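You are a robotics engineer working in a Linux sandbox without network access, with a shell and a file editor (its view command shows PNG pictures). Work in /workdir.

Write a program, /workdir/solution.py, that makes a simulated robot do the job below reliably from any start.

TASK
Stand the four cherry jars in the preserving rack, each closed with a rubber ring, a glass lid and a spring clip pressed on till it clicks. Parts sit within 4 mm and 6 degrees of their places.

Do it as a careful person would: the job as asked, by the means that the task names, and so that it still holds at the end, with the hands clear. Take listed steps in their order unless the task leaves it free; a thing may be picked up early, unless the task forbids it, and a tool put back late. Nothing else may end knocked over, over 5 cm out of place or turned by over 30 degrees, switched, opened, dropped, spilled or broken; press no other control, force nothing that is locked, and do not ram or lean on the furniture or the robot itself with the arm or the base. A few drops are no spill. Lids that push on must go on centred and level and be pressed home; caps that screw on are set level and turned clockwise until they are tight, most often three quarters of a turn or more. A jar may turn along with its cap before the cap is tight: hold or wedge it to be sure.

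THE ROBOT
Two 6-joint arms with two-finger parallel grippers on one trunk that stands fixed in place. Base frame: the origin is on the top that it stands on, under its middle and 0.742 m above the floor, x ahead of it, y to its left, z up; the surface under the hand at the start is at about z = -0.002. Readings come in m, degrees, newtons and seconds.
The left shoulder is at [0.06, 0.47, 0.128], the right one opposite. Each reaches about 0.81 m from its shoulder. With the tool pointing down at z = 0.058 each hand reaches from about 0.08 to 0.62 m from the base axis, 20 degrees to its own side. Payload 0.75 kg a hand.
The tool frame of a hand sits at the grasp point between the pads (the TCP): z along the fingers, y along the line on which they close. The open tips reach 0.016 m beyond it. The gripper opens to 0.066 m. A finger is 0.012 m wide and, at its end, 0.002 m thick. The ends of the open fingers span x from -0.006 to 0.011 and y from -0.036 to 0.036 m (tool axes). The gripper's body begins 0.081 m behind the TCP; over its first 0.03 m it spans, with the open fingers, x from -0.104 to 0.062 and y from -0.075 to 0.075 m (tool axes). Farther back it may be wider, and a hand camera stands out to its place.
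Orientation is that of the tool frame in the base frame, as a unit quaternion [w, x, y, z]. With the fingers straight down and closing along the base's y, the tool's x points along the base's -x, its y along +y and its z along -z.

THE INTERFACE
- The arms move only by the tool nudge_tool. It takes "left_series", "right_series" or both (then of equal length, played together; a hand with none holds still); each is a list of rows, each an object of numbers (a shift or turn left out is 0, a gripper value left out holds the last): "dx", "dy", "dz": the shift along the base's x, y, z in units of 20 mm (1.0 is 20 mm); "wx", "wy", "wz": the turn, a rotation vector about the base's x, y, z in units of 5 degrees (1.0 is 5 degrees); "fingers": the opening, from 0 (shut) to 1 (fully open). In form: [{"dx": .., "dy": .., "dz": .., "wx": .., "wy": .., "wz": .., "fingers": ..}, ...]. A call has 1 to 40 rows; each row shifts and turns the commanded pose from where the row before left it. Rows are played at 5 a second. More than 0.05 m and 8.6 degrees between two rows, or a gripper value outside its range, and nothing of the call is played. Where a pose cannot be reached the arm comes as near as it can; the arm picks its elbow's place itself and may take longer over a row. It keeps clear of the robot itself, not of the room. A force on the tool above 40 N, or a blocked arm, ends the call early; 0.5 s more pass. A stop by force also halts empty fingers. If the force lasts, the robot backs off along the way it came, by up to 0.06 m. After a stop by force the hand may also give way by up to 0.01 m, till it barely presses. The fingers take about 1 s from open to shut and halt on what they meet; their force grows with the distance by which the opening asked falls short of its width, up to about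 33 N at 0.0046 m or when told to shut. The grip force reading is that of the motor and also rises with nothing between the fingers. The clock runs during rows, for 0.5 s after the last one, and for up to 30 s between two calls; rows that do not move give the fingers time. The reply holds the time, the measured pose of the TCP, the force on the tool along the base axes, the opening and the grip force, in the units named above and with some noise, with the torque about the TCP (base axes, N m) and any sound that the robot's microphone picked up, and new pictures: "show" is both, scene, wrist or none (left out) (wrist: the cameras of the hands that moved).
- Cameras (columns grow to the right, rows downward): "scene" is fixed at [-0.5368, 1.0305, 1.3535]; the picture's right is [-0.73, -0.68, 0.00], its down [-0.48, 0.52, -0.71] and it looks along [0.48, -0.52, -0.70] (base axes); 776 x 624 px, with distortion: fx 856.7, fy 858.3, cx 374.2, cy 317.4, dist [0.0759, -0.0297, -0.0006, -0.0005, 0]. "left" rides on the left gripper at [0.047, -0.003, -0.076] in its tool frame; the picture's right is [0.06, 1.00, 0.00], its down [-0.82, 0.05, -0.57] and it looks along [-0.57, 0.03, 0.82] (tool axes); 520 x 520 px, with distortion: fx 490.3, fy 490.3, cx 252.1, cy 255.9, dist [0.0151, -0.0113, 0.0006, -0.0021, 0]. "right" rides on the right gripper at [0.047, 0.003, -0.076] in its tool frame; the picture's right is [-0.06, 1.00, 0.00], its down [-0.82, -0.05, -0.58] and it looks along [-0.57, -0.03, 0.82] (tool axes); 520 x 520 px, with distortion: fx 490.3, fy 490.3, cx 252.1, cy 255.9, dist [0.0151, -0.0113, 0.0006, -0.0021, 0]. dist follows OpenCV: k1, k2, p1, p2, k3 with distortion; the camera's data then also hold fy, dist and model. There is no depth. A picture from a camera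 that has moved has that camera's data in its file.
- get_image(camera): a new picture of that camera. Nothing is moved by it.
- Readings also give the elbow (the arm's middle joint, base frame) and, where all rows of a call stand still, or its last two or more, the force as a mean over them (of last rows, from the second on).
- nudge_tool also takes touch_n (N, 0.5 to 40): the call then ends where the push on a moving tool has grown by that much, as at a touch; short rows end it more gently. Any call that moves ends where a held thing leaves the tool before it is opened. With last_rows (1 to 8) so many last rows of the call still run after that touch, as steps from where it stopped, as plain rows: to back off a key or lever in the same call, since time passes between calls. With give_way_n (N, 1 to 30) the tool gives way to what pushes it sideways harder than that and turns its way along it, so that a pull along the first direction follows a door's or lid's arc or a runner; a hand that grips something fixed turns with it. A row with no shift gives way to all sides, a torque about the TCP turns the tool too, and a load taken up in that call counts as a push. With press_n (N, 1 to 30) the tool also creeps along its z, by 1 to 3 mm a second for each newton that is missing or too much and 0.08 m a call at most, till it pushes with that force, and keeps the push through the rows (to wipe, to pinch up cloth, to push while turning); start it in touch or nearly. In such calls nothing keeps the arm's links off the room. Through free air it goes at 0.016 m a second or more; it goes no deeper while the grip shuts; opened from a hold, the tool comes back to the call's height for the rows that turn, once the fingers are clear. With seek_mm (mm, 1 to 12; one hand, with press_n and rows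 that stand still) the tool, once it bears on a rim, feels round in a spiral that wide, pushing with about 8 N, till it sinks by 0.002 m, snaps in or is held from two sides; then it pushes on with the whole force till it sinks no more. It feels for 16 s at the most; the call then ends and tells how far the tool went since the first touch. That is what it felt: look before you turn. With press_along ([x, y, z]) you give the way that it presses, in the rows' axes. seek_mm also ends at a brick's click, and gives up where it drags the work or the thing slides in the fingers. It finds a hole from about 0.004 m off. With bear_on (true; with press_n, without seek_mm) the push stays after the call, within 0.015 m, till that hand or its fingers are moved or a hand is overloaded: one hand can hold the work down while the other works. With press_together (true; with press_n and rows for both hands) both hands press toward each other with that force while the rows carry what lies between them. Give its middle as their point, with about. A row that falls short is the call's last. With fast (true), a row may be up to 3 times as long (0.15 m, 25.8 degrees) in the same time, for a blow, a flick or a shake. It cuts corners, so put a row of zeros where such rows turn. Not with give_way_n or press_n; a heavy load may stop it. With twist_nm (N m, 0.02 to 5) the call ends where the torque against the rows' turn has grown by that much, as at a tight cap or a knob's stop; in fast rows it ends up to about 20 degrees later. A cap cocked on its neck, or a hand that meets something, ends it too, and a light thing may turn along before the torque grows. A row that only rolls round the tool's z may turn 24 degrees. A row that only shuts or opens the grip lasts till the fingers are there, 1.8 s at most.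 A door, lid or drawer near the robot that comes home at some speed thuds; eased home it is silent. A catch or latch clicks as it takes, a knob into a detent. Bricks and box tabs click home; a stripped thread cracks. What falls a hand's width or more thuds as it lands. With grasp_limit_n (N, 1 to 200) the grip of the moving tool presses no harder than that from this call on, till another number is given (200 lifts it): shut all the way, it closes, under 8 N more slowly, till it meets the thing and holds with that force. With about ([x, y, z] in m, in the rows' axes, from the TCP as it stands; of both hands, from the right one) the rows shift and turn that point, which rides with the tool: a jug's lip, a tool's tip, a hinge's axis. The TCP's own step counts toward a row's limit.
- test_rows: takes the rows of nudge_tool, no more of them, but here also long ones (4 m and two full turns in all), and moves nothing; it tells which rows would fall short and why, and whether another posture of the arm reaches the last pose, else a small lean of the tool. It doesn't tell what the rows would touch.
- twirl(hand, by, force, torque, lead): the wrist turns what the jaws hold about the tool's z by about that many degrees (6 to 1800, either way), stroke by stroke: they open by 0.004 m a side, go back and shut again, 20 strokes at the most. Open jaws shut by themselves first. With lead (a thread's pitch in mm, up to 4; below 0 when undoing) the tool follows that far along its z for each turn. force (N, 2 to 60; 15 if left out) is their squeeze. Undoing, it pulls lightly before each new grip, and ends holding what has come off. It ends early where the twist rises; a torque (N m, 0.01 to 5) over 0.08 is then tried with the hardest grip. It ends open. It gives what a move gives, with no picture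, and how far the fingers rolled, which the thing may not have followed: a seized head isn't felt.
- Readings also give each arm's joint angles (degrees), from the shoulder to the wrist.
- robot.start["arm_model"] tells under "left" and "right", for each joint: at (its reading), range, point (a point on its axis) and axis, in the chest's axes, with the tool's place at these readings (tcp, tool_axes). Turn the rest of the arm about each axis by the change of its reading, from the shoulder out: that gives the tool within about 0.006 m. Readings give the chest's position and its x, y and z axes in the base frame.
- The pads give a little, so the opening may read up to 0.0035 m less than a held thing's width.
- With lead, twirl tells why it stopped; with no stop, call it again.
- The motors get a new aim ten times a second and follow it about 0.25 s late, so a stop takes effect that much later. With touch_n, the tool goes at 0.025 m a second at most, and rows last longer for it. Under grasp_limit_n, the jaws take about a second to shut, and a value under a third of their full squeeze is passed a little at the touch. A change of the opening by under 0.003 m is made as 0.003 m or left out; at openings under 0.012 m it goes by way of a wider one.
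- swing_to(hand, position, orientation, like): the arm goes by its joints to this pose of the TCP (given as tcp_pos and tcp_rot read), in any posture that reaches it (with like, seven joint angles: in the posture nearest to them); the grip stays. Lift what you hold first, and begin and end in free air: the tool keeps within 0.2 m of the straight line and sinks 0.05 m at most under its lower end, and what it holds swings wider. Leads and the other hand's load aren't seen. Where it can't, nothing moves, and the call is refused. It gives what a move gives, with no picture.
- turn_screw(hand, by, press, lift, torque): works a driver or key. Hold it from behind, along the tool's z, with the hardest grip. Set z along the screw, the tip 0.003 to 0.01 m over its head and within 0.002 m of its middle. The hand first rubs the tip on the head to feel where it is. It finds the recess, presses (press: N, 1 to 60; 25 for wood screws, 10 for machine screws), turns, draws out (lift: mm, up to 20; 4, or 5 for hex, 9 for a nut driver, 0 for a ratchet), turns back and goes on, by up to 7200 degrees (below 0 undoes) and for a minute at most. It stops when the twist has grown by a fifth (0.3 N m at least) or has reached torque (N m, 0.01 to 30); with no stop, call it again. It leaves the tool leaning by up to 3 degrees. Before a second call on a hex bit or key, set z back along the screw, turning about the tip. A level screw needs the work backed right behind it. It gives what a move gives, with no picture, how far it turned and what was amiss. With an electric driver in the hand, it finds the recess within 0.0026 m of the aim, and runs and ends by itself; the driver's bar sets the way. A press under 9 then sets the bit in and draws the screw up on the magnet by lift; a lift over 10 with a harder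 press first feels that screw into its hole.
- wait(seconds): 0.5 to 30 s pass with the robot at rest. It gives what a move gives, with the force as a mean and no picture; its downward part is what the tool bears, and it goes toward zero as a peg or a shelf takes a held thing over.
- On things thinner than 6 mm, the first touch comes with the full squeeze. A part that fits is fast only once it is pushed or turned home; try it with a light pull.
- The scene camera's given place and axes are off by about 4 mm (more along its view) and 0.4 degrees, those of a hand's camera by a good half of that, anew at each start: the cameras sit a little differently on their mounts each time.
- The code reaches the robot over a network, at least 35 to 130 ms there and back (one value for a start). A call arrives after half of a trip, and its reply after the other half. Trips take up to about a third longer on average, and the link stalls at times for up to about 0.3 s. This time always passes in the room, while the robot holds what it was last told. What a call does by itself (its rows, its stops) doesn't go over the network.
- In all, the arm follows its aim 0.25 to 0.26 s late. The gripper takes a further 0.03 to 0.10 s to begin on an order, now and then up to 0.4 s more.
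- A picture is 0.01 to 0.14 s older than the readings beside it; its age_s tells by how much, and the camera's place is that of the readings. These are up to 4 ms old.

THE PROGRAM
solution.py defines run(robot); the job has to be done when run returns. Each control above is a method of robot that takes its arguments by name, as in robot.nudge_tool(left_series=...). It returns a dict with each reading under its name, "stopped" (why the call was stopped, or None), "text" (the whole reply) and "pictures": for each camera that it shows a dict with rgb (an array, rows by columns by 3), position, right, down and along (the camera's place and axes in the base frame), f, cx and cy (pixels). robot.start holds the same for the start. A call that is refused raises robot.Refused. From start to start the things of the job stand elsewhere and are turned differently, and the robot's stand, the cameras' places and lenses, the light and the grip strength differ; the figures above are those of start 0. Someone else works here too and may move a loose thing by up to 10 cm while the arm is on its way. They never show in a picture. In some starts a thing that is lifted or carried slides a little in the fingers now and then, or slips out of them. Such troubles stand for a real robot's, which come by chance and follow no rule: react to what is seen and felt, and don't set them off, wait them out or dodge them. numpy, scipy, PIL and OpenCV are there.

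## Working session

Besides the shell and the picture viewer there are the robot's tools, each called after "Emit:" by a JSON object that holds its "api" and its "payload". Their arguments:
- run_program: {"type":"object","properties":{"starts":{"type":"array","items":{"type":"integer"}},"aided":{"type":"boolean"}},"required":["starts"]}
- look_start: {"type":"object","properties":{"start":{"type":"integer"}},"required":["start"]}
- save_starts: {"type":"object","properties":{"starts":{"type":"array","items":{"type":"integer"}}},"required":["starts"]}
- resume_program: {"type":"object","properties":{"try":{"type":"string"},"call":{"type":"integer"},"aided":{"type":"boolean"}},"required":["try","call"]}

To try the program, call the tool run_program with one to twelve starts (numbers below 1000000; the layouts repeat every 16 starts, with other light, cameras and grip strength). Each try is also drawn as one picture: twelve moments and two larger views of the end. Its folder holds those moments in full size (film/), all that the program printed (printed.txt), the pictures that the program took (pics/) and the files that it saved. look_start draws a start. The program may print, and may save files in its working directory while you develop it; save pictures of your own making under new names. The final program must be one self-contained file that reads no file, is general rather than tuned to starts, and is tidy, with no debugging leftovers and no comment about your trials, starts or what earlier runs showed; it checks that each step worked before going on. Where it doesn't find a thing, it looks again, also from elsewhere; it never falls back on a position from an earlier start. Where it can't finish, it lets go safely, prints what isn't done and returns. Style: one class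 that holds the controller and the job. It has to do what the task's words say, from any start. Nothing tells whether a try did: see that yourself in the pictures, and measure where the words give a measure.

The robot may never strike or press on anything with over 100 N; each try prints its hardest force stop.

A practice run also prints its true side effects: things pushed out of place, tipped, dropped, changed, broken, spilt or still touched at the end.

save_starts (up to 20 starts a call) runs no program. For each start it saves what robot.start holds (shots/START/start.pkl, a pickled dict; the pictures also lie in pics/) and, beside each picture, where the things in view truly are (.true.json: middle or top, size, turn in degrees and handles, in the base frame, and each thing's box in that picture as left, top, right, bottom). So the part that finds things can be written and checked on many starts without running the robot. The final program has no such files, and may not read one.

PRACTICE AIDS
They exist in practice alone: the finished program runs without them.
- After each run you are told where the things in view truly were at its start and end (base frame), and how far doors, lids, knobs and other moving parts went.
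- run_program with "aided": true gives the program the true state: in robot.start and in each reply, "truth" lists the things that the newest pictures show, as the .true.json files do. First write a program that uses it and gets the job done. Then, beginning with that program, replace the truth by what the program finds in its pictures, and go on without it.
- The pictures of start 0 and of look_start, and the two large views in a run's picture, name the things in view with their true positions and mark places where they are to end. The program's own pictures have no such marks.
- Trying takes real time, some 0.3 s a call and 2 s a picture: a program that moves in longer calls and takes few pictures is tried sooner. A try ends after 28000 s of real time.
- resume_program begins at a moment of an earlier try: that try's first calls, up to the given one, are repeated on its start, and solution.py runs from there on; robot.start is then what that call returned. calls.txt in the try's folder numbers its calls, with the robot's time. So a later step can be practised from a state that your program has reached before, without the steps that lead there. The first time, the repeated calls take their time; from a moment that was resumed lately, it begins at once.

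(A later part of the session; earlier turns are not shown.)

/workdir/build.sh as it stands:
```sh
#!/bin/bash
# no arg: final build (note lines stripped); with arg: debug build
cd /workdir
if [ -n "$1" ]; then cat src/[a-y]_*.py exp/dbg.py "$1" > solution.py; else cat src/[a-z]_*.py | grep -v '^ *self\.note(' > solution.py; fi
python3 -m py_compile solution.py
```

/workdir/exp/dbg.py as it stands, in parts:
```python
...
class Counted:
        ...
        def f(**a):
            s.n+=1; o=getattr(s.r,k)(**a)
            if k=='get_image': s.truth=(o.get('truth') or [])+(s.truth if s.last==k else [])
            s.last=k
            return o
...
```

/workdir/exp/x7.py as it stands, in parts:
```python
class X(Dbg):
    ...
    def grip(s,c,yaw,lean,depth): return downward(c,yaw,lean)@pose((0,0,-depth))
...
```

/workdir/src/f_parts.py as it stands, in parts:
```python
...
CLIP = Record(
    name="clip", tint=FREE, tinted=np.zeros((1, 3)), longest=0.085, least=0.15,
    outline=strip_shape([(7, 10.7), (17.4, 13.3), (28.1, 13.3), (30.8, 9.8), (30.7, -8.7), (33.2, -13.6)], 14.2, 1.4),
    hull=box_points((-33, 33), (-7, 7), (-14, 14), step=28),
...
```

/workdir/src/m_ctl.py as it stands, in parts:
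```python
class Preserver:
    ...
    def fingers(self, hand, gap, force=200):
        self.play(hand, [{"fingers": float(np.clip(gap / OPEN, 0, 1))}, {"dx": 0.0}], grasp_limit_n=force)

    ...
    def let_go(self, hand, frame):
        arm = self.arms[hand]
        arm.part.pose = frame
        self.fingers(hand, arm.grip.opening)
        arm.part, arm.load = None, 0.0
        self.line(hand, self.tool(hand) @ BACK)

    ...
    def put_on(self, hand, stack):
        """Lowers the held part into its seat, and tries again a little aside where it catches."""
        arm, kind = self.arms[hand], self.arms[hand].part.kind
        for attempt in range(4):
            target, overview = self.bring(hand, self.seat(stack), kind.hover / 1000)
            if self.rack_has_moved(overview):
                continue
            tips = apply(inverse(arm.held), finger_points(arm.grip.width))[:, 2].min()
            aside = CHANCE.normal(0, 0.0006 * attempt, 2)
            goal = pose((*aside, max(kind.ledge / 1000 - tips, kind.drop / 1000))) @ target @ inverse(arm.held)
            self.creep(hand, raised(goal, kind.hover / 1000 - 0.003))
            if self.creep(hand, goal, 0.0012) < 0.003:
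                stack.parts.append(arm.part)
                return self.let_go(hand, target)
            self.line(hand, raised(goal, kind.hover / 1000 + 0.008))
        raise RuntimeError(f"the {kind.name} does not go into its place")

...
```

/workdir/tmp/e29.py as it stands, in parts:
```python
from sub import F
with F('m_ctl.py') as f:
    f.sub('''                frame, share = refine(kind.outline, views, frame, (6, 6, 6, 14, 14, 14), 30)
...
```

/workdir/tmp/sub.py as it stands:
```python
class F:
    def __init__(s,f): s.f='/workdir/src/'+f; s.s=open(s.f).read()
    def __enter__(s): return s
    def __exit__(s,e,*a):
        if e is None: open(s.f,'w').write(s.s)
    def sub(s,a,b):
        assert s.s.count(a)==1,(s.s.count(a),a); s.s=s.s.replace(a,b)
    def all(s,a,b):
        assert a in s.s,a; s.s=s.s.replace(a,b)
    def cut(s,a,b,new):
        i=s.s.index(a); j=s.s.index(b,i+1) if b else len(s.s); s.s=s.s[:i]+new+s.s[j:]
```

```bash
cd /workdir && cat src/f_parts.py && cat exp/k7.py exp/j1.py exp/dbg.py mkres.py
```

```text
# ---------------------------------------------------------------- the parts (measures in mm)

def circle(radius, height, count=12):
    return np.array([apply(turned(z=360 * k / count), (radius, 0, height)) for k in range(count)]) / 1000


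def stances(rests, step):
    """Poses on a level top; a rest is the middle's height, the roll and the span of distinct yaws."""
    return [pose((0, 0, height / 1000), (0, 0, yaw)) @ turned(x=roll)
            for height, roll, span in rests for yaw in np.arange(0, max(span, 1), step) - span / 2]


def grips(point, depth, leans, width, force, opening=66, shut=0, yaw=0, cost=0.0, seats=True):
    """Holds on a part that is `width` wide at `point`, which lies `depth` behind the fingertips."""
    return [Record(pose=downward(np.array(point) / 1000, yaw, lean) @ pose(depth / 1000 * UP - PAD),
                   width=width / 1000, opening=opening / 1000, shut=shut / 1000, force=force, cost=cost, seats=seats)
            for lean in leans]


def any_way_round(step):
    return [turned(z=yaw) for yaw in range(0, 360, step)]


JAR = Record(
    name="jar", tint=RED, tinted=np.vstack([circle(12, -15, 6), circle(12, 0, 6)]), longest=0.085, least=0.05,
    outline=round_shape(36.5, [(29, 64, 1, 1), (29, 58, 1, -1), (26.4, 52, 0, 0), (26.4, 58, 1, -1),
                               (25.4, 4.4, 1, -1), (24.5, 0, 0, -1), (18.5, 73, 0, 1)], [(25.4, 6, 26.4, 50)]),
    hull=np.vstack([circle(26, -36.5), circle(26, -5), circle(29, 27), circle(20, 36.5)]),
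    core=21, posts=[(0, 0, -16, 29), (0, 0, 16, 30)],
    rests=[(36.5, 0, 0), (27, 86, 360)], step=12, turns=any_way_round(15),
    grips=(grips((0, 0, 3), 5, range(-60, 91, 10), 52, 200)
           + grips((0, 0, 24.5), 7, range(-60, 91, 15), 56, 200, cost=3)),
    tilts=[(37, 30, 360), (37, 60, 360)], lays=[(36.5, 0, 0), (27, 86, 360)], seat=36.5, hover=22, ledge=-20, drop=0)
RING = Record(
    name="ring", tint=ORANGE, tinted=circle(25.3, 1.2), longest=0.085, least=0.25,
    outline=round_shape(1.2, [(28.5, 2.4, 1, 1), (22, 2.4, -1, 1), (28.5, 0, 1, -1), (22, 0, -1, -1)]),
    hull=np.vstack([circle(28.5, -1.2), circle(28.5, 1.2)]),
    core=28, posts=[(0, 0, 0, 29)], rests=[(1.2, 0, 0)], step=12, turns=any_way_round(8),
    # A squeezed ring binds on its peg, so it comes off lying loose on the pads' upper edges.
    grips=(grips((0, 0, 0), 15.2, (0,), 55, 200, shut=55, cost=4)
           + grips((0, 25.2, 0), 1.2, range(-24, 25, 8), 6, 15, opening=20)),
    tilts=[(6, 20, 360)], lays=[(1.2, 0, 0)], seat=65.2, hover=16, ledge=-0.7, drop=10)
LID = Record(
    name="lid", tint=GREEN, tinted=circle(14, 5), longest=0.085, least=0.2,
    outline=round_shape(6, [(29, 10.8, 1, 1), (28, 12, 1, 1), (29, 0, 1, -1), (22.3, 1, -1, -1),
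                            (22.3, 6.6, -1, -1)], [(29, 1, 29, 10)]),
    hull=np.vstack([circle(29, -6), circle(29, 6)]),
    core=29, posts=[(0, 0, 0, 29)], rests=[(6, 0, 0)], step=12, turns=any_way_round(15),
    grips=grips((0, 0, 1.5), 5, range(-16, 41, 8), 57, 15),
    tilts=[(10, 20, 360)], lays=[(6, 0, 0)], seat=72.4, hover=13, ledge=-6, drop=0)
CLIP = Record(
    name="clip", tint=FREE, tinted=np.zeros((1, 3)), longest=0.085, least=0.15,
    outline=strip_shape([(7, 10.7), (17.4, 13.3), (28.1, 13.3), (30.8, 9.8), (30.7, -8.7), (33.2, -13.6)], 14.2, 1.4),
    hull=box_points((-33, 33), (-7, 7), (-14, 14), step=28),
    core=7, posts=[(x, 0, 2, 17) for x in (-22, 0, 22)], rests=[(14, 0, 180), (7, 90, 360), (14, 180, 180)], step=12,
    turns=any_way_round(180), tilts=[(12, 45, 360), (12, 135, 360)], lays=[(14, 0, 180), (7, 90, 360), (15.1, 11, 360)],
    grips=(grips((0, 0, 10.7), 3.5, range(-40, 41, 10), 13, 20, opening=26)
           + [grip for x in (22, -22) for grip in grips((x, 0, 13.3), 2.8, (-20, 0, 20), 13, 20, opening=26, cost=5)]
           + grips((31, 0, -3), 5, (160, 180, 200), 13, 20, opening=30, seats=False)
           + [grip for leg in (30.7, -30.7) for grip in
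              grips((leg, -4, -3), 3.5, (66, 68, 80, 90), 2.5, 20, opening=14, yaw=90, seats=False)
              + grips((leg, -4, 2), 4, (-126, -122, -90), 2.5, 20, opening=14, yaw=-90, seats=False)]),
    seat=69.9, hover=28, ledge=10.5, drop=0)
KINDS = (JAR, RING, LID, CLIP)
STAND = Record(hull=RING.hull, posts=[(0, 0, 0, 21), (20, 0, 0, 16), (-20, 0, 0, 16)], height=0.025)
CARD = Record(outline=card_outline, tint=FREE, tinted=np.zeros((1, 3)), longest=9, rests=[(0, 0, 36)], step=1.5)
PLATE = round_shape(0, [(97, 0, 1, 1), (97, 0, 1, 1), (10.3, 104.5, 1, 1), (11, 95, 1, -1)])
COLLAR = round_shape(0, [(30.4, 16, 1, 1), (28.6, 16, -1, 1), (27, 0, -1, -1), (30, 0, 1, -1)])


def top_of(part):
    return apply(part.pose, part.kind.hull)[:, 2].max()


def posts_for(part):
    return [(*apply(part.pose, post[:3])[:2], post[3], top_of(part)) for post in np.array(part.kind.posts) / 1000]


def measure(kind, views, frame, spread, tries=0):
    """How plainly a part shows near a pose, and its exact pose."""
    frame, share = refine(kind.outline, views, frame, spread, tries)
    return share * likeness(kind, views, frame)[0], frame


def find_parts(kind, views, places, most, is_vacant):
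    """Scores and poses of up to `most` and a few more parts of a kind near these places, best first."""
    tried, kept = [], []
    if kind.name == RING.name:
        places = [place + height * UP for place in places for height in (0, STAND.height - BOARD / 2)]
    for _, frame in candidates(kind, views, places):
        if len(tried) < 12 * most and sum(apart(frame, other) < 0.04 for other in tried) < 4 and is_vacant(frame):
            tried.append(frame)
    found = [measure(kind, in_sight(views, frame), frame, (15, 15, 6, 8, 8, 15))
             for frame in tried if in_sight(views, frame)]
    for score, frame in sorted(found, key=itemgetter(0), reverse=True):
        if is_vacant(frame) and all(apart(frame, other) > 0.035 for _, other in kept):
            kept.append((score, frame))
    return kept


def is_seated(part, seat):
    turn = min(length(turn_between(seat @ way, part.pose)) for way in part.kind.turns) if part.kind is CLIP else 0
    askew = max(turn, angle(part.pose[:3, 2], UP))
    return apart(part.pose, seat) < 0.005 and abs(part.pose - seat)[2, 3] < 0.0025 and askew < 4.5


# ---------------------------------------------------------------- the controller and the job

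GROUND_STEP = 0.004
GROUND = level_grid((0.3, 0, 0), 0.7, GROUND_STEP)
CALIBRATION_VIEWS = ((0.36, 0, 0, 0), (0.30, 40, 0, 0), (0.34, 75, 0, 20), (0.30, 40, -15, 25), (0.22, 0, 0, 0),
                     (0.42, 0, 20, 0), (0.34, 0, 5, -30), (0.30, -45, -10, -25), (0.36, -70, -5, -10),
                     (0.34, -20, 10, 25))
SURVEY_VIEWS = [(0.36, turn) for turn in (-82, -58, -34, -10, 14)] + [(0.15, turn) for turn in (20, -15, -50, -85)]
RACK_PLACES = np.array(list(product((-0.04, 0.04), (-0.04, 0.04), (0.016, 0.062, 0.075))))
SLIP_SPREAD = (5, 0.5, 5, 1, 10, 1)
DETOUR = 12


LIMIT=9999
def run(robot):
    watchdog(600); s=resumed(robot); h='left'; a=s.arms[h]
    seat=pose((0.2848,0.0085,0.0714),s.rack[:3,:3])@turned(z=90)
    def rep(tag):
        s.look(h); s.look('right'); T=s.tool(h); o=[]
        for n in ('clip','lid','jar'):
            t=min([t for t in s.robot.truth if t['name'].endswith(n)],key=lambda t:length(seat[:3,3]-t['centre'])); o.append(t['centre'])
        print(tag,ps(T),round(s.gap(h)*1000,1),*o)
    a.command=tool_pose(a,np.array(CMD)); a.sense=np.array(SENSE); a.trim=np.array(TRIM); a.synced=True
    rep('held'); s.fingers(h,0.026); rep('open')
    s.line(h,s.tool(h)@BACK); rep('back')
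CMD=[-64.0565523356264, 26.520625761556076, 77.72398285530616, 0.6980917202113383, 66.02440335129229, -149.32852325725023]
SENSE=[-1.0, 1.0, 1.0, 1.0, -1.0, -1.0]
TRIM=[0.38017717230335535, -0.138608484379656, -0.04930875129097245, -0.17850505466721184, 0.1570910741723779, 0.577458770298378]
LIMIT=3600; TROUBLES=10
def run(robot):
    watchdog(7000); s=Dbg(robot)
    try: s.work()
    except Exception: traceback.print_exc(file=sys.stdout)
    s.dump(); print('cpu',round(time.process_time()),os.getcwd())
def misplacement(kind, frame, seat):
    turn = min(length(turn_between(seat @ way, frame)) for way in kind.turns) if kind is CLIP else 0
    return apart(frame, seat) * 1000, (frame - seat)[2, 3] * 1000, max(turn, angle(frame[:3, 2], UP))
import os, sys, time, pickle, threading, traceback
np.set_printoptions(precision=4, suppress=True, linewidth=160)
def watchdog(sec):
    def die():
        print('WATCHDOG',flush=True); os._exit(1)
    t=threading.Timer(sec,die); t.daemon=True; t.start()
def ps(T): return '(%.1f %.1f %.1f'%tuple(T[:3,3]*1000)+' t%.1f'%angle(T[:3,2],UP)+' y%.0f)'%np.degrees(np.arctan2(T[1,0],T[0,0]))
def fmt(v):
    if isinstance(v,(int,bool,str)): return str(v)
    v=np.asarray(v,float)
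    return ps(v) if v.ndim==2 else '%.2f'%v if v.ndim==0 else '['+' '.join(('%.1f'%a).replace('-0.0','0').replace('0.0','0') if abs(a)<0.05 else '%.1f'%a for a in v)+']'
class Counted:
    def __init__(s,r): s.r=r; s.n=0; s.start=r.start; s.Refused=r.Refused; s.truth=[]; s.last=None
    def __getattr__(s,k):
        def f(**a):
            s.n+=1; o=getattr(s.r,k)(**a)
            if k=='get_image': s.truth=(o.get('truth') or [])+(s.truth if s.last==k else [])
            s.last=k
            return o
        return f
class Dbg(Preserver):
    def __init__(s,robot): s.metas=[]; s.plays=[]; s.troubles=0; s.fresh=False; s.seen=[]; super().__init__(Counted(robot))
    def log(s,*a):
        with open('log.txt','a') as f: print('%4.0f'%s.state['time'],'c%d v%d'%(s.robot.n,len(s.metas)),*a,file=f)
    def true(s,name,T):
        c=[t for t in s.robot.truth if t['name'].endswith(name)]
        if not c: return ''
        t=min(c,key=lambda t:length(T[:3,3]-t['centre']))
        return 'TRUE d%s t%d y%d'%(fmt((T[:3,3]-t['centre'])*1000),t['tilt'],t['yaw'])
    def note(s,*a,**k): s.log(*a,*['%s=%s'%(n,fmt(v)) for n,v in k.items()],s.true(a[1],k['frame']) if a[0] in('locate','sits','held') else '')
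    def look(s,hand):
        v=super().look(hand); arm=s.arms[hand]
        d={k:getattr(v,k) for k in ('lens','pose','reported','joints','hand','tool','gap')}
        s.metas.append(Record(tag=sys._getframe(1).f_code.co_name+'/'+sys._getframe(2).f_code.co_name,rack=s.rack,card=s.card,truth=s.robot.truth,call=s.robot.n,
            held=(arm.part.kind.name,arm.held) if arm.part else None,parts=[(p.kind.name,p.pose) for p in s.parts],stacks=[[p.pose for p in k.parts] for k in s.stacks],**d))
        if len(s.metas)%10==0: s.dump()
        return v
    def dump(s): pickle.dump(s.metas,open('views.pkl','wb')); pickle.dump(s.plays,open('plays.pkl','wb'))
    def follow(s,hand,path):
        q0=s.joints(hand); super().follow(hand,path); a=s.arms[hand]
        s.plays.append(Record(hand=hand,before=q0,wanted=path[-1],joints=s.joints(hand),command=joints_for(a,a.command),sense=a.sense,load=a.load,trim=a.trim.copy(),call=s.robot.n,
            force=s.state[hand+'_contact_force'],tag='/'.join(sys._getframe(k).f_code.co_name for k in (1,2,3))))
    def play(s,hand,rows,**o):
        try: super().play(hand,rows,**o)
        finally:
            extra=[l for l in s.state['text'].split('\n') if not l.startswith(('left_','right_','chest','time','left joints allow','right joints allow','stops so far'))]
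            if extra: s.log('  TEXT',hand,sys._getframe(3).f_code.co_name,sys._getframe(4).f_code.co_name,ps(s.tool(hand)),extra)
    def creep(s,hand,goal,*a):
        n=s.robot.n; r=super().creep(hand,goal,*a); s.log('  creep',sys._getframe(1).f_code.co_name,s.robot.n-n,fmt(difference(goal,s.tool(hand))[:3]),'F',fmt(s.state[hand+'_contact_force'])); return r
    def fingers(s,hand,gap,*a):
        T=s.tool(hand); super().fingers(hand,gap,*a); n=sys._getframe(1).f_code.co_name
        if n=='let_go' or gap==0: s.log('  fingers',n,'%.1f'%(s.gap(hand)*1000),s.state[hand+'_finger_force'],fmt(difference(T,s.tool(hand))[:3]))
    def fit_errors(s,sightings):
        r=super().fit_errors(sightings); s.log('cal',len(sightings),r,ps(s.rack))
        pickle.dump(({h:Record(**{k:getattr(a,k) for k in('shoulder','links','crank','limits','errors')}) for h,a in s.arms.items()},s.rack),open('cal.pkl','wb')); return r
    def attempt(s,step,*a):
        if (s.state['time']>LIMIT or s.troubles>=TROUBLES) and step.__name__ !='park' and not(step.__name__=='recover' and s.fresh): return False
        ok=super().attempt(step,*a); s.troubles+=not ok; s.fresh=not ok; return ok
TROUBLES=99
# usage: mkres.py RUN VIEW exp/file.py  -> builds solution.py with resumed(robot) holding the state at that view
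import sys,pickle,base64,subprocess
run,n,f=sys.argv[1:]; d=f'/workdir/runs/{run}'
m=pickle.load(open(d+'/views.pkl','rb'))[int(n)]; arms,_=pickle.load(open(d+'/cal.pkl','rb')); m.truth=None
b=base64.b64encode(pickle.dumps((arms,m))).decode()
open('/workdir/exp/_r.py','w').write('''
import base64
def resumed(robot):
    s=Dbg(robot); s.state=robot.wait(seconds=0.5); arms,m=pickle.loads(base64.b64decode("%s"))
    s.rack,s.card=m.rack,m.card; K={k.name:k for k in KINDS}
    s.parts=[Record(kind=K[n],pose=T,rank=apart(T,s.rack),hemmed=False) for n,T in m.parts]
    for k,ps_ in zip(s.stacks,m.stacks): k.parts=[p for T in ps_ for p in s.parts if np.array_equal(p.pose,T)]; k.clicked=len(k.parts)==4
    s.stands=[Record(kind=STAND,pose=pose(p.pose[:3,3])) for p in s.loose(RING)]; s.surveys=1; s.astray=False
    for h,a in s.arms.items():
        a.__dict__.update(arms[h].__dict__); a.command=lead_pose(a,s.joints(h),a.sense); a.parked=h!=m.hand
    pickle.dump((arms,s.rack),open('cal.pkl','wb'))
    return s
'''%b+open(f).read())
subprocess.run(['/workdir/build.sh','exp/_r.py']); print('call',m.call,m.tag)
```

```bash
cd /workdir && sed -i "s/rep('held'); s.fingers(h,0.026); rep('open')/rep('held'); s.fingers(h,0.026,20); rep('open')/" exp/k7.py && python3 mkres.py 027_start47 266 exp/k7.py
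```

```text
call 939 bring/put_on
```

Emit:
{"api": "resume_program", "payload": {"try": "027_start47", "call": 945, "aided": true}}

```text
start 47: the program ran to its end; ended at 1948 s after 9 calls; force stops 0; side effects: none; picture: runs/029_start47/film.png
truly, at the start (base frame, m): preserving rack middle [0.327, 0.052, 0.05], turned -91.0 degrees; cherry jar middle [0.433, 0.235, 0.038], turned 81.0 degrees; rubber ring middle [0.213, -0.118, 0.018], turned -90.0 degrees; glass lid middle [0.426, -0.299, 0.007], turned -63.0 degrees; cherry jar middle [0.363, 0.417, 0.038], turned 101.0 degrees; rubber ring middle [0.213, -0.216, 0.018], turned -90.0 degrees; glass lid middle [0.343, -0.326, 0.007], turned -84.0 degrees; cherry jar middle [0.469, 0.388, 0.038], turned -46.0 degrees; rubber ring middle [0.214, -0.314, 0.018], turned -90.0 degrees; glass lid middle [0.403, -0.117, 0.007], turned -90.0 degrees; cherry jar middle [0.332, 0.21, 0.038], turned 176.0 degrees; rubber ring middle [0.308, -0.118, 0.018], turned -90.0 degrees; glass lid middle [0.284, -0.19, 0.007], turned -115.0 degrees; spring clip middle [0.211, 0.509, 0.0], turned 7.0 degrees; spring clip middle [0.149, 0.186, 0.0], turned 89.0 degrees; spring clip middle [0.243, 0.194, 0.004], turned -24.0 degrees
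truly, at the end (base frame, m): preserving rack middle [0.327, 0.052, 0.05], turned -91.0 degrees; cherry jar middle [0.283, 0.01, 0.038], turned 158.0 degrees; rubber ring middle [0.369, 0.01, 0.066], turned 107.0 degrees; glass lid middle [0.37, 0.01, 0.074], turned -19.0 degrees; cherry jar middle [0.283, 0.094, 0.038], turned -32.0 degrees; rubber ring middle [0.283, 0.095, 0.066], turned -31.0 degrees; glass lid middle [0.284, 0.01, 0.074], turned 6.0 degrees; cherry jar middle [0.369, 0.095, 0.038], turned -118.0 degrees; rubber ring middle [0.283, 0.01, 0.066], turned -53.0 degrees; glass lid middle [0.369, 0.095, 0.074], turned -75.0 degrees; cherry jar middle [0.37, 0.01, 0.038], turned -49.0 degrees; rubber ring middle [0.369, 0.095, 0.066], turned 16.0 degrees; glass lid middle [0.284, 0.094, 0.074], turned -25.0 degrees; spring clip middle [0.29, 0.009, 0.07], turned 85.0 degrees; spring clip middle [0.369, 0.095, 0.07], turned -91.0 degrees; spring clip middle [0.37, 0.01, 0.07], turned -89.0 degrees
held (285.4 14.2 98.7 t169.9 y-90) 13.2 [0.286, 0.009, 0.076] [0.284, 0.01, 0.074] [0.283, 0.01, 0.038]
open (284.8 14.9 97.5 t170.2 y-90) 26.1 [0.29, 0.009, 0.07] [0.284, 0.01, 0.074] [0.283, 0.01, 0.038]
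back (285.5 22.2 135.4 t170.1 y-90) 26.1 [0.29, 0.009, 0.07] [0.284, 0.01, 0.074] [0.283, 0.01, 0.038]
```

```bash
cd /workdir && sed -i "s/rep('held'); s.fingers(h,0.026,20); rep('open')/rep('held'); s.fingers(h,0.017,20); rep('half'); s.fingers(h,0.026); rep('open')/" exp/k7.py && python3 mkres.py 027_start47 266 exp/k7.py
```

```text
call 939 bring/put_on
```

Emit:
{"api": "resume_program", "payload": {"try": "027_start47", "call": 945, "aided": true}}

```text
start 47: the program ran to its end; ended at 1949 s after 12 calls; force stops 0; side effects: none; picture: runs/030_start47/film.png
truly, at the start (base frame, m): preserving rack middle [0.327, 0.052, 0.05], turned -91.0 degrees; cherry jar middle [0.433, 0.235, 0.038], turned 81.0 degrees; rubber ring middle [0.213, -0.118, 0.018], turned -90.0 degrees; glass lid middle [0.426, -0.299, 0.007], turned -63.0 degrees; cherry jar middle [0.363, 0.417, 0.038], turned 101.0 degrees; rubber ring middle [0.213, -0.216, 0.018], turned -90.0 degrees; glass lid middle [0.343, -0.326, 0.007], turned -84.0 degrees; cherry jar middle [0.469, 0.388, 0.038], turned -46.0 degrees; rubber ring middle [0.214, -0.314, 0.018], turned -90.0 degrees; glass lid middle [0.403, -0.117, 0.007], turned -90.0 degrees; cherry jar middle [0.332, 0.21, 0.038], turned 176.0 degrees; rubber ring middle [0.308, -0.118, 0.018], turned -90.0 degrees; glass lid middle [0.284, -0.19, 0.007], turned -115.0 degrees; spring clip middle [0.211, 0.509, 0.0], turned 7.0 degrees; spring clip middle [0.149, 0.186, 0.0], turned 89.0 degrees; spring clip middle [0.243, 0.194, 0.004], turned -24.0 degrees
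truly, at the end (base frame, m): preserving rack middle [0.327, 0.052, 0.05], turned -91.0 degrees; cherry jar middle [0.283, 0.01, 0.038], turned 158.0 degrees; rubber ring middle [0.369, 0.01, 0.066], turned 107.0 degrees; glass lid middle [0.37, 0.01, 0.074], turned -19.0 degrees; cherry jar middle [0.283, 0.094, 0.038], turned -32.0 degrees; rubber ring middle [0.283, 0.095, 0.066], turned -31.0 degrees; glass lid middle [0.284, 0.01, 0.074], turned 6.0 degrees; cherry jar middle [0.369, 0.095, 0.038], turned -118.0 degrees; rubber ring middle [0.283, 0.01, 0.066], turned -53.0 degrees; glass lid middle [0.369, 0.095, 0.074], turned -75.0 degrees; cherry jar middle [0.37, 0.01, 0.038], turned -49.0 degrees; rubber ring middle [0.369, 0.095, 0.066], turned 16.0 degrees; glass lid middle [0.284, 0.094, 0.074], turned -25.0 degrees; spring clip middle [0.286, 0.01, 0.07], turned 87.0 degrees; spring clip middle [0.369, 0.095, 0.07], turned -91.0 degrees; spring clip middle [0.37, 0.01, 0.07], turned -89.0 degrees
held (285.4 14.2 98.7 t169.9 y-90) 13.2 [0.286, 0.009, 0.076] [0.284, 0.01, 0.074] [0.283, 0.01, 0.038]
half (284.8 14.9 97.5 t170.2 y-90) 17.2 [0.286, 0.01, 0.07] [0.284, 0.01, 0.074] [0.283, 0.01, 0.038]
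open (284.0 14.6 96.6 t170.1 y-90) 26.1 [0.286, 0.01, 0.069] [0.284, 0.01, 0.073] [0.283, 0.01, 0.038]
back (284.6 22.1 134.7 t170.0 y-90) 26.1 [0.286, 0.01, 0.07] [0.284, 0.01, 0.074] [0.283, 0.01, 0.038]
```

```bash
cd /workdir/tmp && python3 - <<'E'
from sub import F
with F('m_ctl.py') as f:
    f.sub("""                stack.parts.append(arm.part)
                return self.let_go(hand, target)
""","""                if kind is CLIP:  # Fingers that open wide at once would take it aside before it has dropped.
                    self.fingers(hand, arm.grip.width + 0.004, arm.grip.force)
                stack.parts.append(arm.part)
                return self.let_go(hand, target)
""")
E
cd .. && ./build.sh exp/j1.py
```

```text
(no output)
```

Emit:
{"api": "run_program", "payload": {"starts": [48,54,63], "aided": true}}

```text
start 48: the program ran to its end; ended at 1781 s after 892 calls; force stops 0; side effects: none; picture: runs/031_start48/film.png
truly, at the start (base frame, m): preserving rack middle [0.376, 0.057, 0.053], turned -76.0 degrees; cherry jar middle [0.427, 0.266, 0.04], turned -85.0 degrees; rubber ring middle [0.256, -0.14, 0.021], turned -85.0 degrees; glass lid middle [0.491, -0.234, 0.01], turned -49.0 degrees; cherry jar middle [0.382, 0.342, 0.04], turned 75.0 degrees; rubber ring middle [0.265, -0.238, 0.021], turned -85.0 degrees; glass lid middle [0.299, -0.191, 0.01], turned -178.0 degrees; cherry jar middle [0.405, 0.537, 0.032], turned 118.0 degrees; rubber ring middle [0.273, -0.335, 0.021], turned -85.0 degrees; glass lid middle [0.443, -0.105, 0.01], turned -37.0 degrees; cherry jar middle [0.329, 0.236, 0.04], turned 140.0 degrees; rubber ring middle [0.351, -0.132, 0.021], turned -85.0 degrees; glass lid middle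 [0.398, -0.279, 0.01], turned 107.0 degrees; spring clip middle [0.212, 0.511, 0.01], turned -173.0 degrees; spring clip middle [0.183, 0.212, 0.009], turned -13.0 degrees; spring clip middle [0.159, 0.311, 0.01], turned -81.0 degrees
truly, at the end (base frame, m): preserving rack middle [0.376, 0.057, 0.053], turned -76.0 degrees; cherry jar middle [0.343, 0.005, 0.04], turned 169.0 degrees; rubber ring middle [0.324, 0.088, 0.069], turned 6.0 degrees; glass lid middle [0.426, 0.026, 0.076], turned -99.0 degrees; cherry jar middle [0.409, 0.109, 0.04], turned -118.0 degrees; rubber ring middle [0.427, 0.026, 0.069], turned -123.0 degrees; glass lid middle [0.324, 0.088, 0.076], turned 132.0 degrees; cherry jar middle [0.324, 0.088, 0.04], turned 128.0 degrees; rubber ring middle [0.343, 0.004, 0.069], turned -6.0 degrees; glass lid middle [0.409, 0.109, 0.076], turned -22.0 degrees; cherry jar middle [0.427, 0.025, 0.04], turned -97.0 degrees; rubber ring middle [0.409, 0.108, 0.069], turned -10.0 degrees; glass lid middle [0.343, 0.004, 0.076], turned 32.0 degrees; spring clip middle [0.324, 0.088, 0.073], turned -77.0 degrees; spring clip middle [0.427, 0.025, 0.073], turned -77.0 degrees; spring clip middle [0.343, 0.005, 0.073], turned 104.0 degrees
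Jar 1: closed
Jar 2: closed
Jar 3: closed
Jar 4: closed
cpu 257 /workdir/runs/031_start48

start 54: the program ran to its end; ended at 1891 s after 954 calls; force stops 0; side effects: none; picture: runs/031_start54/film.png
truly, at the start (base frame, m): preserving rack middle [0.307, 0.072, 0.05], turned 85.0 degrees; cherry jar middle [0.424, 0.251, 0.037], turned -91.0 degrees; rubber ring middle [0.229, -0.11, 0.018], turned -91.0 degrees; glass lid middle [0.431, -0.321, 0.007], turned -31.0 degrees; cherry jar middle [0.385, 0.356, 0.037], turned 105.0 degrees; rubber ring middle [0.227, -0.208, 0.018], turned -91.0 degrees; glass lid middle [0.317, -0.185, 0.007], turned -162.0 degrees; cherry jar middle [0.443, 0.468, 0.037], turned 86.0 degrees; rubber ring middle [0.225, -0.306, 0.018], turned -91.0 degrees; glass lid middle [0.408, -0.086, 0.007], turned -80.0 degrees; cherry jar middle [0.329, 0.253, 0.037], turned -91.0 degrees; rubber ring middle [0.323, -0.111, 0.018], turned -91.0 degrees; glass lid middle [0.175, -0.383, -0.001], turned 98.0 degrees; spring clip middle [0.114, 0.223, 0.0], turned 93.0 degrees; spring clip middle [0.18, 0.333, 0.006], turned -152.0 degrees; preserving leaflet middle [0.581, 0.067, 0.126], turned -91.0 degrees
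truly, at the end (base frame, m): preserving rack middle [0.307, 0.072, 0.05], turned 85.0 degrees; cherry jar middle [0.259, 0.034, 0.037], turned 98.0 degrees; rubber ring middle [0.347, 0.024, 0.066], turned 50.0 degrees; glass lid middle [0.347, 0.023, 0.073], turned 25.0 degrees; cherry jar middle [0.356, 0.111, 0.037], turned 99.0 degrees; rubber ring middle [0.27, 0.119, 0.066], turned -38.0 degrees; glass lid middle [0.27, 0.118, 0.073], turned -169.0 degrees; cherry jar middle [0.27, 0.119, 0.037], turned -6.0 degrees; rubber ring middle [0.259, 0.034, 0.066], turned 100.0 degrees; glass lid middle [0.357, 0.111, 0.073], turned -72.0 degrees; cherry jar middle [0.347, 0.024, 0.037], turned 83.0 degrees; rubber ring middle [0.357, 0.111, 0.066], turned -86.0 degrees; glass lid middle [0.26, 0.033, 0.073], turned -90.0 degrees; spring clip middle [0.27, 0.119, 0.07], turned -95.0 degrees; spring clip middle [0.347, 0.024, 0.07], turned -96.0 degrees; spring clip middle [0.259, 0.034, 0.07], turned -97.0 degrees
1571 s: a part does not sit in its place
1647 s: a part does not sit in its place
Jar 1: closed
Jar 2: closed
Jar 3: closed
Jar 4: closed
cpu 279 /workdir/runs/031_start54

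start 63: the program ran to its end; ended at 1841 s after 877 calls; force stops 0; side effects: none; picture: runs/031_start63/film.png
truly, at the start (base frame, m): preserving rack middle [0.327, 0.052, 0.052], turned -91.0 degrees; cherry jar middle [0.433, 0.235, 0.04], turned 81.0 degrees; rubber ring middle [0.213, -0.118, 0.02], turned -90.0 degrees; glass lid middle [0.426, -0.299, 0.009], turned -63.0 degrees; cherry jar middle [0.363, 0.417, 0.04], turned 101.0 degrees; rubber ring middle [0.213, -0.216, 0.02], turned -90.0 degrees; glass lid middle [0.343, -0.326, 0.009], turned -84.0 degrees; cherry jar middle [0.469, 0.388, 0.04], turned -46.0 degrees; rubber ring middle [0.214, -0.314, 0.02], turned -90.0 degrees; glass lid middle [0.403, -0.117, 0.009], turned -90.0 degrees; cherry jar middle [0.332, 0.21, 0.04], turned 176.0 degrees; rubber ring middle [0.308, -0.118, 0.02], turned -90.0 degrees; glass lid middle [0.284, -0.19, 0.009], turned -115.0 degrees; spring clip middle [0.211, 0.509, 0.002], turned 7.0 degrees; spring clip middle [0.149, 0.186, 0.002], turned 89.0 degrees; spring clip middle [0.243, 0.194, 0.006], turned -24.0 degrees
truly, at the end (base frame, m): preserving rack middle [0.327, 0.052, 0.052], turned -91.0 degrees; cherry jar middle [0.285, 0.01, 0.04], turned -54.0 degrees; rubber ring middle [0.286, 0.097, 0.068], turned 170.0 degrees; glass lid middle [0.369, 0.01, 0.076], turned -93.0 degrees; cherry jar middle [0.286, 0.096, 0.04], turned -154.0 degrees; rubber ring middle [0.369, 0.009, 0.068], turned -144.0 degrees; glass lid middle [0.284, 0.011, 0.076], turned 172.0 degrees; cherry jar middle [0.371, 0.094, 0.04], turned 148.0 degrees; rubber ring middle [0.284, 0.01, 0.068], turned 126.0 degrees; glass lid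 middle [0.372, 0.095, 0.076], turned 149.0 degrees; cherry jar middle [0.369, 0.009, 0.04], turned -64.0 degrees; rubber ring middle [0.372, 0.094, 0.068], turned 139.0 degrees; glass lid middle [0.285, 0.096, 0.076], turned -26.0 degrees; spring clip middle [0.286, 0.096, 0.072], turned 89.0 degrees; spring clip middle [0.285, 0.01, 0.072], turned 89.0 degrees; spring clip middle [0.369, 0.009, 0.072], turned 88.0 degrees
Jar 1: closed
Jar 2: closed
Jar 3: closed
Jar 4: closed
cpu 261 /workdir/runs/031_start63
```

```bash
cd /workdir && cat lg && W=170 ./lg 031_start54 1490 1780
```

```text
#!/bin/bash
# lg RUN FROM TO [extra grep -v]
awk -v a=$2 -v b=$3 '$1>=a && $1<=b' /workdir/runs/$1/log.txt | grep -v "rack share\|stops so far: [0-9]*, the hardest at [0-9]* N.]\|sits jar\|survey \|${4:-zzzz}" | sed 's/; the commanded.*//; s/frame=//; s/share=/s/; s/score=/sc/; s/  */ /g' | cut -c1-${W:-170}
1491 c744 v194 creep take 1 [0.4 0.2 -0.1] F [0.2 -0.4 2.0]
1492 c745 v194 creep take 1 [0.4 0.5 0.6] F [1.1 0.7 1.2]
1494 c746 v194 fingers take 2.5 19.6 [-0.8 -0.2 -0.4]
1503 c753 v196 held clip s0.09 step=[8.3 0 -0.9 0 30.6 0] before=0.01 step0=[0 0 0] (251.9 338.5 31.7 t41.8 y0) TRUE d[9.9 -95.5 23.7] t90 y-55
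1505 c754 v196 creep set_down 1 [-0.2 0.2 1.6] F [-0.3 0.3 1.0]
1507 c755 v196 fingers let_go 13.7 0.1 [0.1 -0.3 -0.4]
1521 c761 v198 locate clip sc0.38 (250.7 339.2 14.9 t0.3 y-3) TRUE d[8.7 -94.8 6.9] t90 y-55
1521 c761 v198 plan clip left 4 cost=[0 0 0] goals=1 (356.4 109.3 71.4 t0.0 y83) 
1527 c764 v199 pre s0.47 step=[0.3 0 0 0 0 -0.1] 
1530 c766 v199 creep take 1 [0.2 0.2 0.2] F [0 -0.7 1.5]
1532 c767 v199 creep take 1 [-0.3 0.2 0.7] F [1.6 -0.4 1.0]
1533 c768 v199 fingers take 13.1 18.3 [-0.2 0.1 -0.2]
1543 c775 v201 held clip s0.52 step=[0.2 -0.3 0.4 0.1 -0.2 -0.2] before=0.51 step0=[0.3 -0.2 0.1] (356.1 108.6 108.2 t0.3 y83) TRUE d[9.1 84.6 38.2] t0 y-96
1545 c776 v201 creep put_on 1 [0 0.3 1.2] F [-0.4 -1.1 1.9]
1547 c778 v201 creep put_on 2 [0 -0.6 0.3] F [1.2 -1.9 0.2]
1550 c780 v201 fingers let_go 26.1 0.1 [0.1 -0.1 0]
1563 c786 v203 sits clip sc0.33 bare=0.17 off=[0.8 -0.5 7.6] (355.6 108.7 70.9 t0.2 y76) TRUE d[8.6 84.7 0.9] t0 y-96
1563 c786 v203 sits clip sc0.32 bare=0.13 off=[1.0 -1.4 0.3] (346.3 23.2 70.0 t0.3 y83) TRUE d[-0.7 -0.8 0] t0 y-96
1563 c786 v203 sits lid sc0.29 bare=0.10 off=[0.9 -0.2 0.3] (270.1 117.4 73.7 t0.3 y83) TRUE d[0.1 -0.6 0.7] t0 y-169
1563 c786 v203 sits clip sc0.29 bare=0.15 off=[1.0 -1.4 0.5] (258.8 33.6 70.0 t0.5 y83) TRUE d[-0.2 -0.4 0] t0 y-97
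1571 c791 v205 sits clip sc0.30 bare=0.16 off=[0.8 -0.4 7.4] (355.6 108.8 71.0 t0.4 y76) TRUE d[8.6 84.8 1.0] t0 y-96
1571 c791 v205 TROUBLE a part does not sit in its place 
1580 c798 v207 sits clip sc0.22 bare=0.14 off=[1.0 -1.4 0.8] (346.2 23.4 70.0 t0.8 y83) TRUE d[-0.8 -0.6 0] t0 y-96
1580 c798 v207 sits lid sc0.32 bare=0.08 off=[0.8 0.1 0.4] (270.2 117.4 74.0 t0.4 y83) TRUE d[0.2 -0.6 1.0] t0 y-169
1580 c798 v207 sits clip sc0.34 bare=0.19 off=[0.9 -1.2 0.6] (258.6 33.5 70.2 t0.5 y83) TRUE d[-0.4 -0.5 0.2] t0 y-97
1588 c803 v209 locate clip sc0.31 (355.7 108.6 70.6 t0.7 y76) TRUE d[8.7 84.6 0.6] t0 y-96
1588 c803 v209 plan clip left 13 cost=[10.6 5.8 0] goals=241 (356.4 109.2 71.4 t0.0 y83) 
1609 c806 v210 pre s0.68 step=[-0.5 0.1 0 0 0 -0.1] 
1612 c808 v210 creep take 1 [-0.2 0.3 0.7] F [0.4 -0.7 2.1]
1614 c809 v210 creep take 1 [0.2 0.2 1.3] F [0.1 -0.4 1.1]
1615 c810 v210 fingers take 13.1 18.9 [-0.2 0.4 -1.5]
1622 c817 v212 held clip s0.48 step=[0.9 -0.1 0 -0.2 -0.4 -0.1] before=0.46 step0=[0.9 -0.1 0] (357.3 109.3 107.6 t0.7 y-97) TRUE d[10.3 85.3 37.6] t0 y-96
1624 c818 v212 creep put_on 1 [0.5 -0.3 1.0] F [1.4 -1.0 1.9]
1626 c819 v212 creep put_on 1 [0.8 -0.3 1.3] F [0.5 -0.9 0.7]
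1628 c821 v212 fingers let_go 26.1 0.0 [-0.2 -0.1 0]
1639 c827 v214 sits clip sc0.34 bare=0.15 off=[1.1 -0.8 7.9] (355.2 109.1 70.6 t0.7 y75) TRUE d[8.2 85.1 0.6] t0 y-96
1639 c827 v214 sits clip sc0.23 bare=0.14 off=[1.1 -1.8 0.5] (346.4 23.1 69.6 t0.4 y83) TRUE d[-0.6 -0.9 -0.4] t0 y-96
1639 c827 v214 sits lid sc0.31 bare=0.06 off=[0.9 -0.1 0.1] (270.0 117.4 73.8 t0.1 y83) TRUE d[0 -0.6 0.8] t0 y-169
1639 c827 v214 sits clip sc0.35 bare=0.18 off=[0.9 -1.6 0.5] (258.6 33.5 69.8 t0.1 y83) TRUE d[-0.4 -0.5 -0.2] t0 y-97
1647 c832 v216 sits clip sc0.32 bare=0.17 off=[1.4 -0.3 7.6] (354.9 108.9 71.1 t0.2 y75) TRUE d[7.9 84.9 1.1] t0 y-96
1647 c832 v216 TROUBLE a part does not sit in its place 
1656 c839 v218 sits clip sc0.24 bare=0.14 off=[1.1 -1.7 0.6] (346.3 23.1 69.7 t0.6 y83) TRUE d[-0.7 -0.9 -0.3] t0 y-96
1656 c839 v218 sits lid sc0.32 bare=0.06 off=[0.7 0.1 0.2] (270.0 117.4 74.0 t0.2 y83) TRUE d[0 -0.6 1.0] t0 y-169
1656 c839 v218 sits clip sc0.35 bare=0.20 off=[0.9 -1.4 0.3] (258.6 33.4 70.0 t0.1 y83) TRUE d[-0.4 -0.6 0] t0 y-97
1663 c844 v220 locate clip sc0.31 (354.7 108.9 71.4 t0.9 y75) TRUE d[7.7 84.9 1.4] t0 y-96
1663 c844 v220 plan clip left 10 cost=[10.1 6.2 0] goals=241 (356.3 109.0 71.4 t0.0 y83) 
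1686 c847 v221 pre s0.83 step=[0.2 0 0 0 0 0] 
1690 c849 v221 creep take 1 [-0.4 -0.2 1.1] F [1.0 -1.2 2.6]
1691 c850 v221 creep take 1 [-0.1 -0.4 1.0] F [1.0 0.1 1.3]
1692 c851 v221 fingers take 13.1 19.3 [-0.2 -0.1 -1.1]
1700 c858 v223 held clip s0.54 step=[-0.2 -0.2 0.6 0 1.0 -0.3] before=0.53 step0=[0.1 -0.2 0.1] (358.2 108.5 106.9 t1.0 y84) TRUE d[11.2 84.5 36.9] t0 y-96
1702 c859 v223 creep put_on 1 [0.3 0.6 -0.8] F [0.1 -0.4 2.2]
1703 c860 v223 creep put_on 1 [0 1.0 0.5] F [0 -0.9 1.8]
1705 c862 v223 fingers let_go 26.1 0.0 [0.3 0.3 0]
1718 c868 v225 sits clip sc0.35 bare=0.15 off=[0.5 -0.6 0.9] (355.9 109.9 70.7 t0.9 y83) TRUE d[8.9 85.9 0.7] t0 y-96
1718 c868 v225 sits clip sc0.24 bare=0.14 off=[0.9 -1.7 0.3] (346.5 23.2 69.7 t0.3 y83) TRUE d[-0.5 -0.8 -0.3] t0 y-96
1718 c868 v225 sits lid sc0.31 bare=0.06 off=[1.0 -0.1 0.2] (270.2 117.5 73.8 t0.2 y83) TRUE d[0.2 -0.5 0.8] t0 y-169
1718 c868 v225 sits clip sc0.34 bare=0.20 off=[0.8 -1.5 0.6] (258.7 33.4 69.9 t0.2 y83) TRUE d[-0.3 -0.6 -0.1] t0 y-97
1721 c869 v225 fingers press 0.0 25.1 [-0.1 -0.1 0]
1728 c872 v225 creep press 1 [0.4 0.3 0.6] F [-0.4 0.3 0.8]
1730 c874 v225 push 8 False step=[0.5 -0.3 1.9 -0.1 -0.1 0.1] force=[-0.4 0.5 14.3] 
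1730 c875 v225 push 12 False step=[0.4 -0.7 1.7 -0.2 -0.1 0.1] force=[0.3 -1.3 17.5] 
1731 c876 v225 push 16 False step=[0.4 -0.7 1.8 -0.2 -0.1 0.1] force=[0.1 -0.8 17.7] 
1732 c877 v225 push 20 False step=[0.5 -0.6 1.7 -0.2 0 0.1] force=[-0.8 1.2 19.8] 
1733 c878 v225 TEXT left follow line (360.2 110.0 99.1 t179.8 y-180) ['heard: snap']
1733 c878 v225 push 24 True step=[0.3 0 0.9 -0.1 -0.1 0.1] force=[2.4 -2.1 22.1] 
1746 c885 v227 sits clip sc0.36 bare=0.16 off=[0.7 -1.6 0.9] (355.5 109.7 69.8 t0.9 y83) TRUE d[8.5 85.7 -0.2] t0 y-96
1746 c885 v227 sits clip sc0.25 bare=0.14 off=[0.9 -1.5 0.4] (346.2 23.3 69.9 t0.4 y83) TRUE d[-0.8 -0.7 -0.1] t0 y-96
1746 c885 v227 sits lid sc0.32 bare=0.06 off=[0.9 0.1 0.4] (270.0 117.5 74.0 t0.4 y83) TRUE d[0 -0.5 1.0] t0 y-169
1746 c885 v227 sits clip sc0.35 bare=0.19 off=[0.9 -1.3 0.7] (258.5 33.5 70.1 t0.3 y83) TRUE d[-0.5 -0.5 0.1] t0 y-97
1758 c890 v229 locate clip sc0.40 (243.1 433.2 8.5 t90.9 y-55) TRUE d[1.1 -0.8 0.5] t90 y-55
1758 c890 v229 plan clip left 26 cost=[6.5 4.4 14.6] goals=241 (280.0 448.0 16.6 t11.0 y-60) 
1780 c893 v230 pre s0.59 step=[0.1 0 0 0 0 0] 
```

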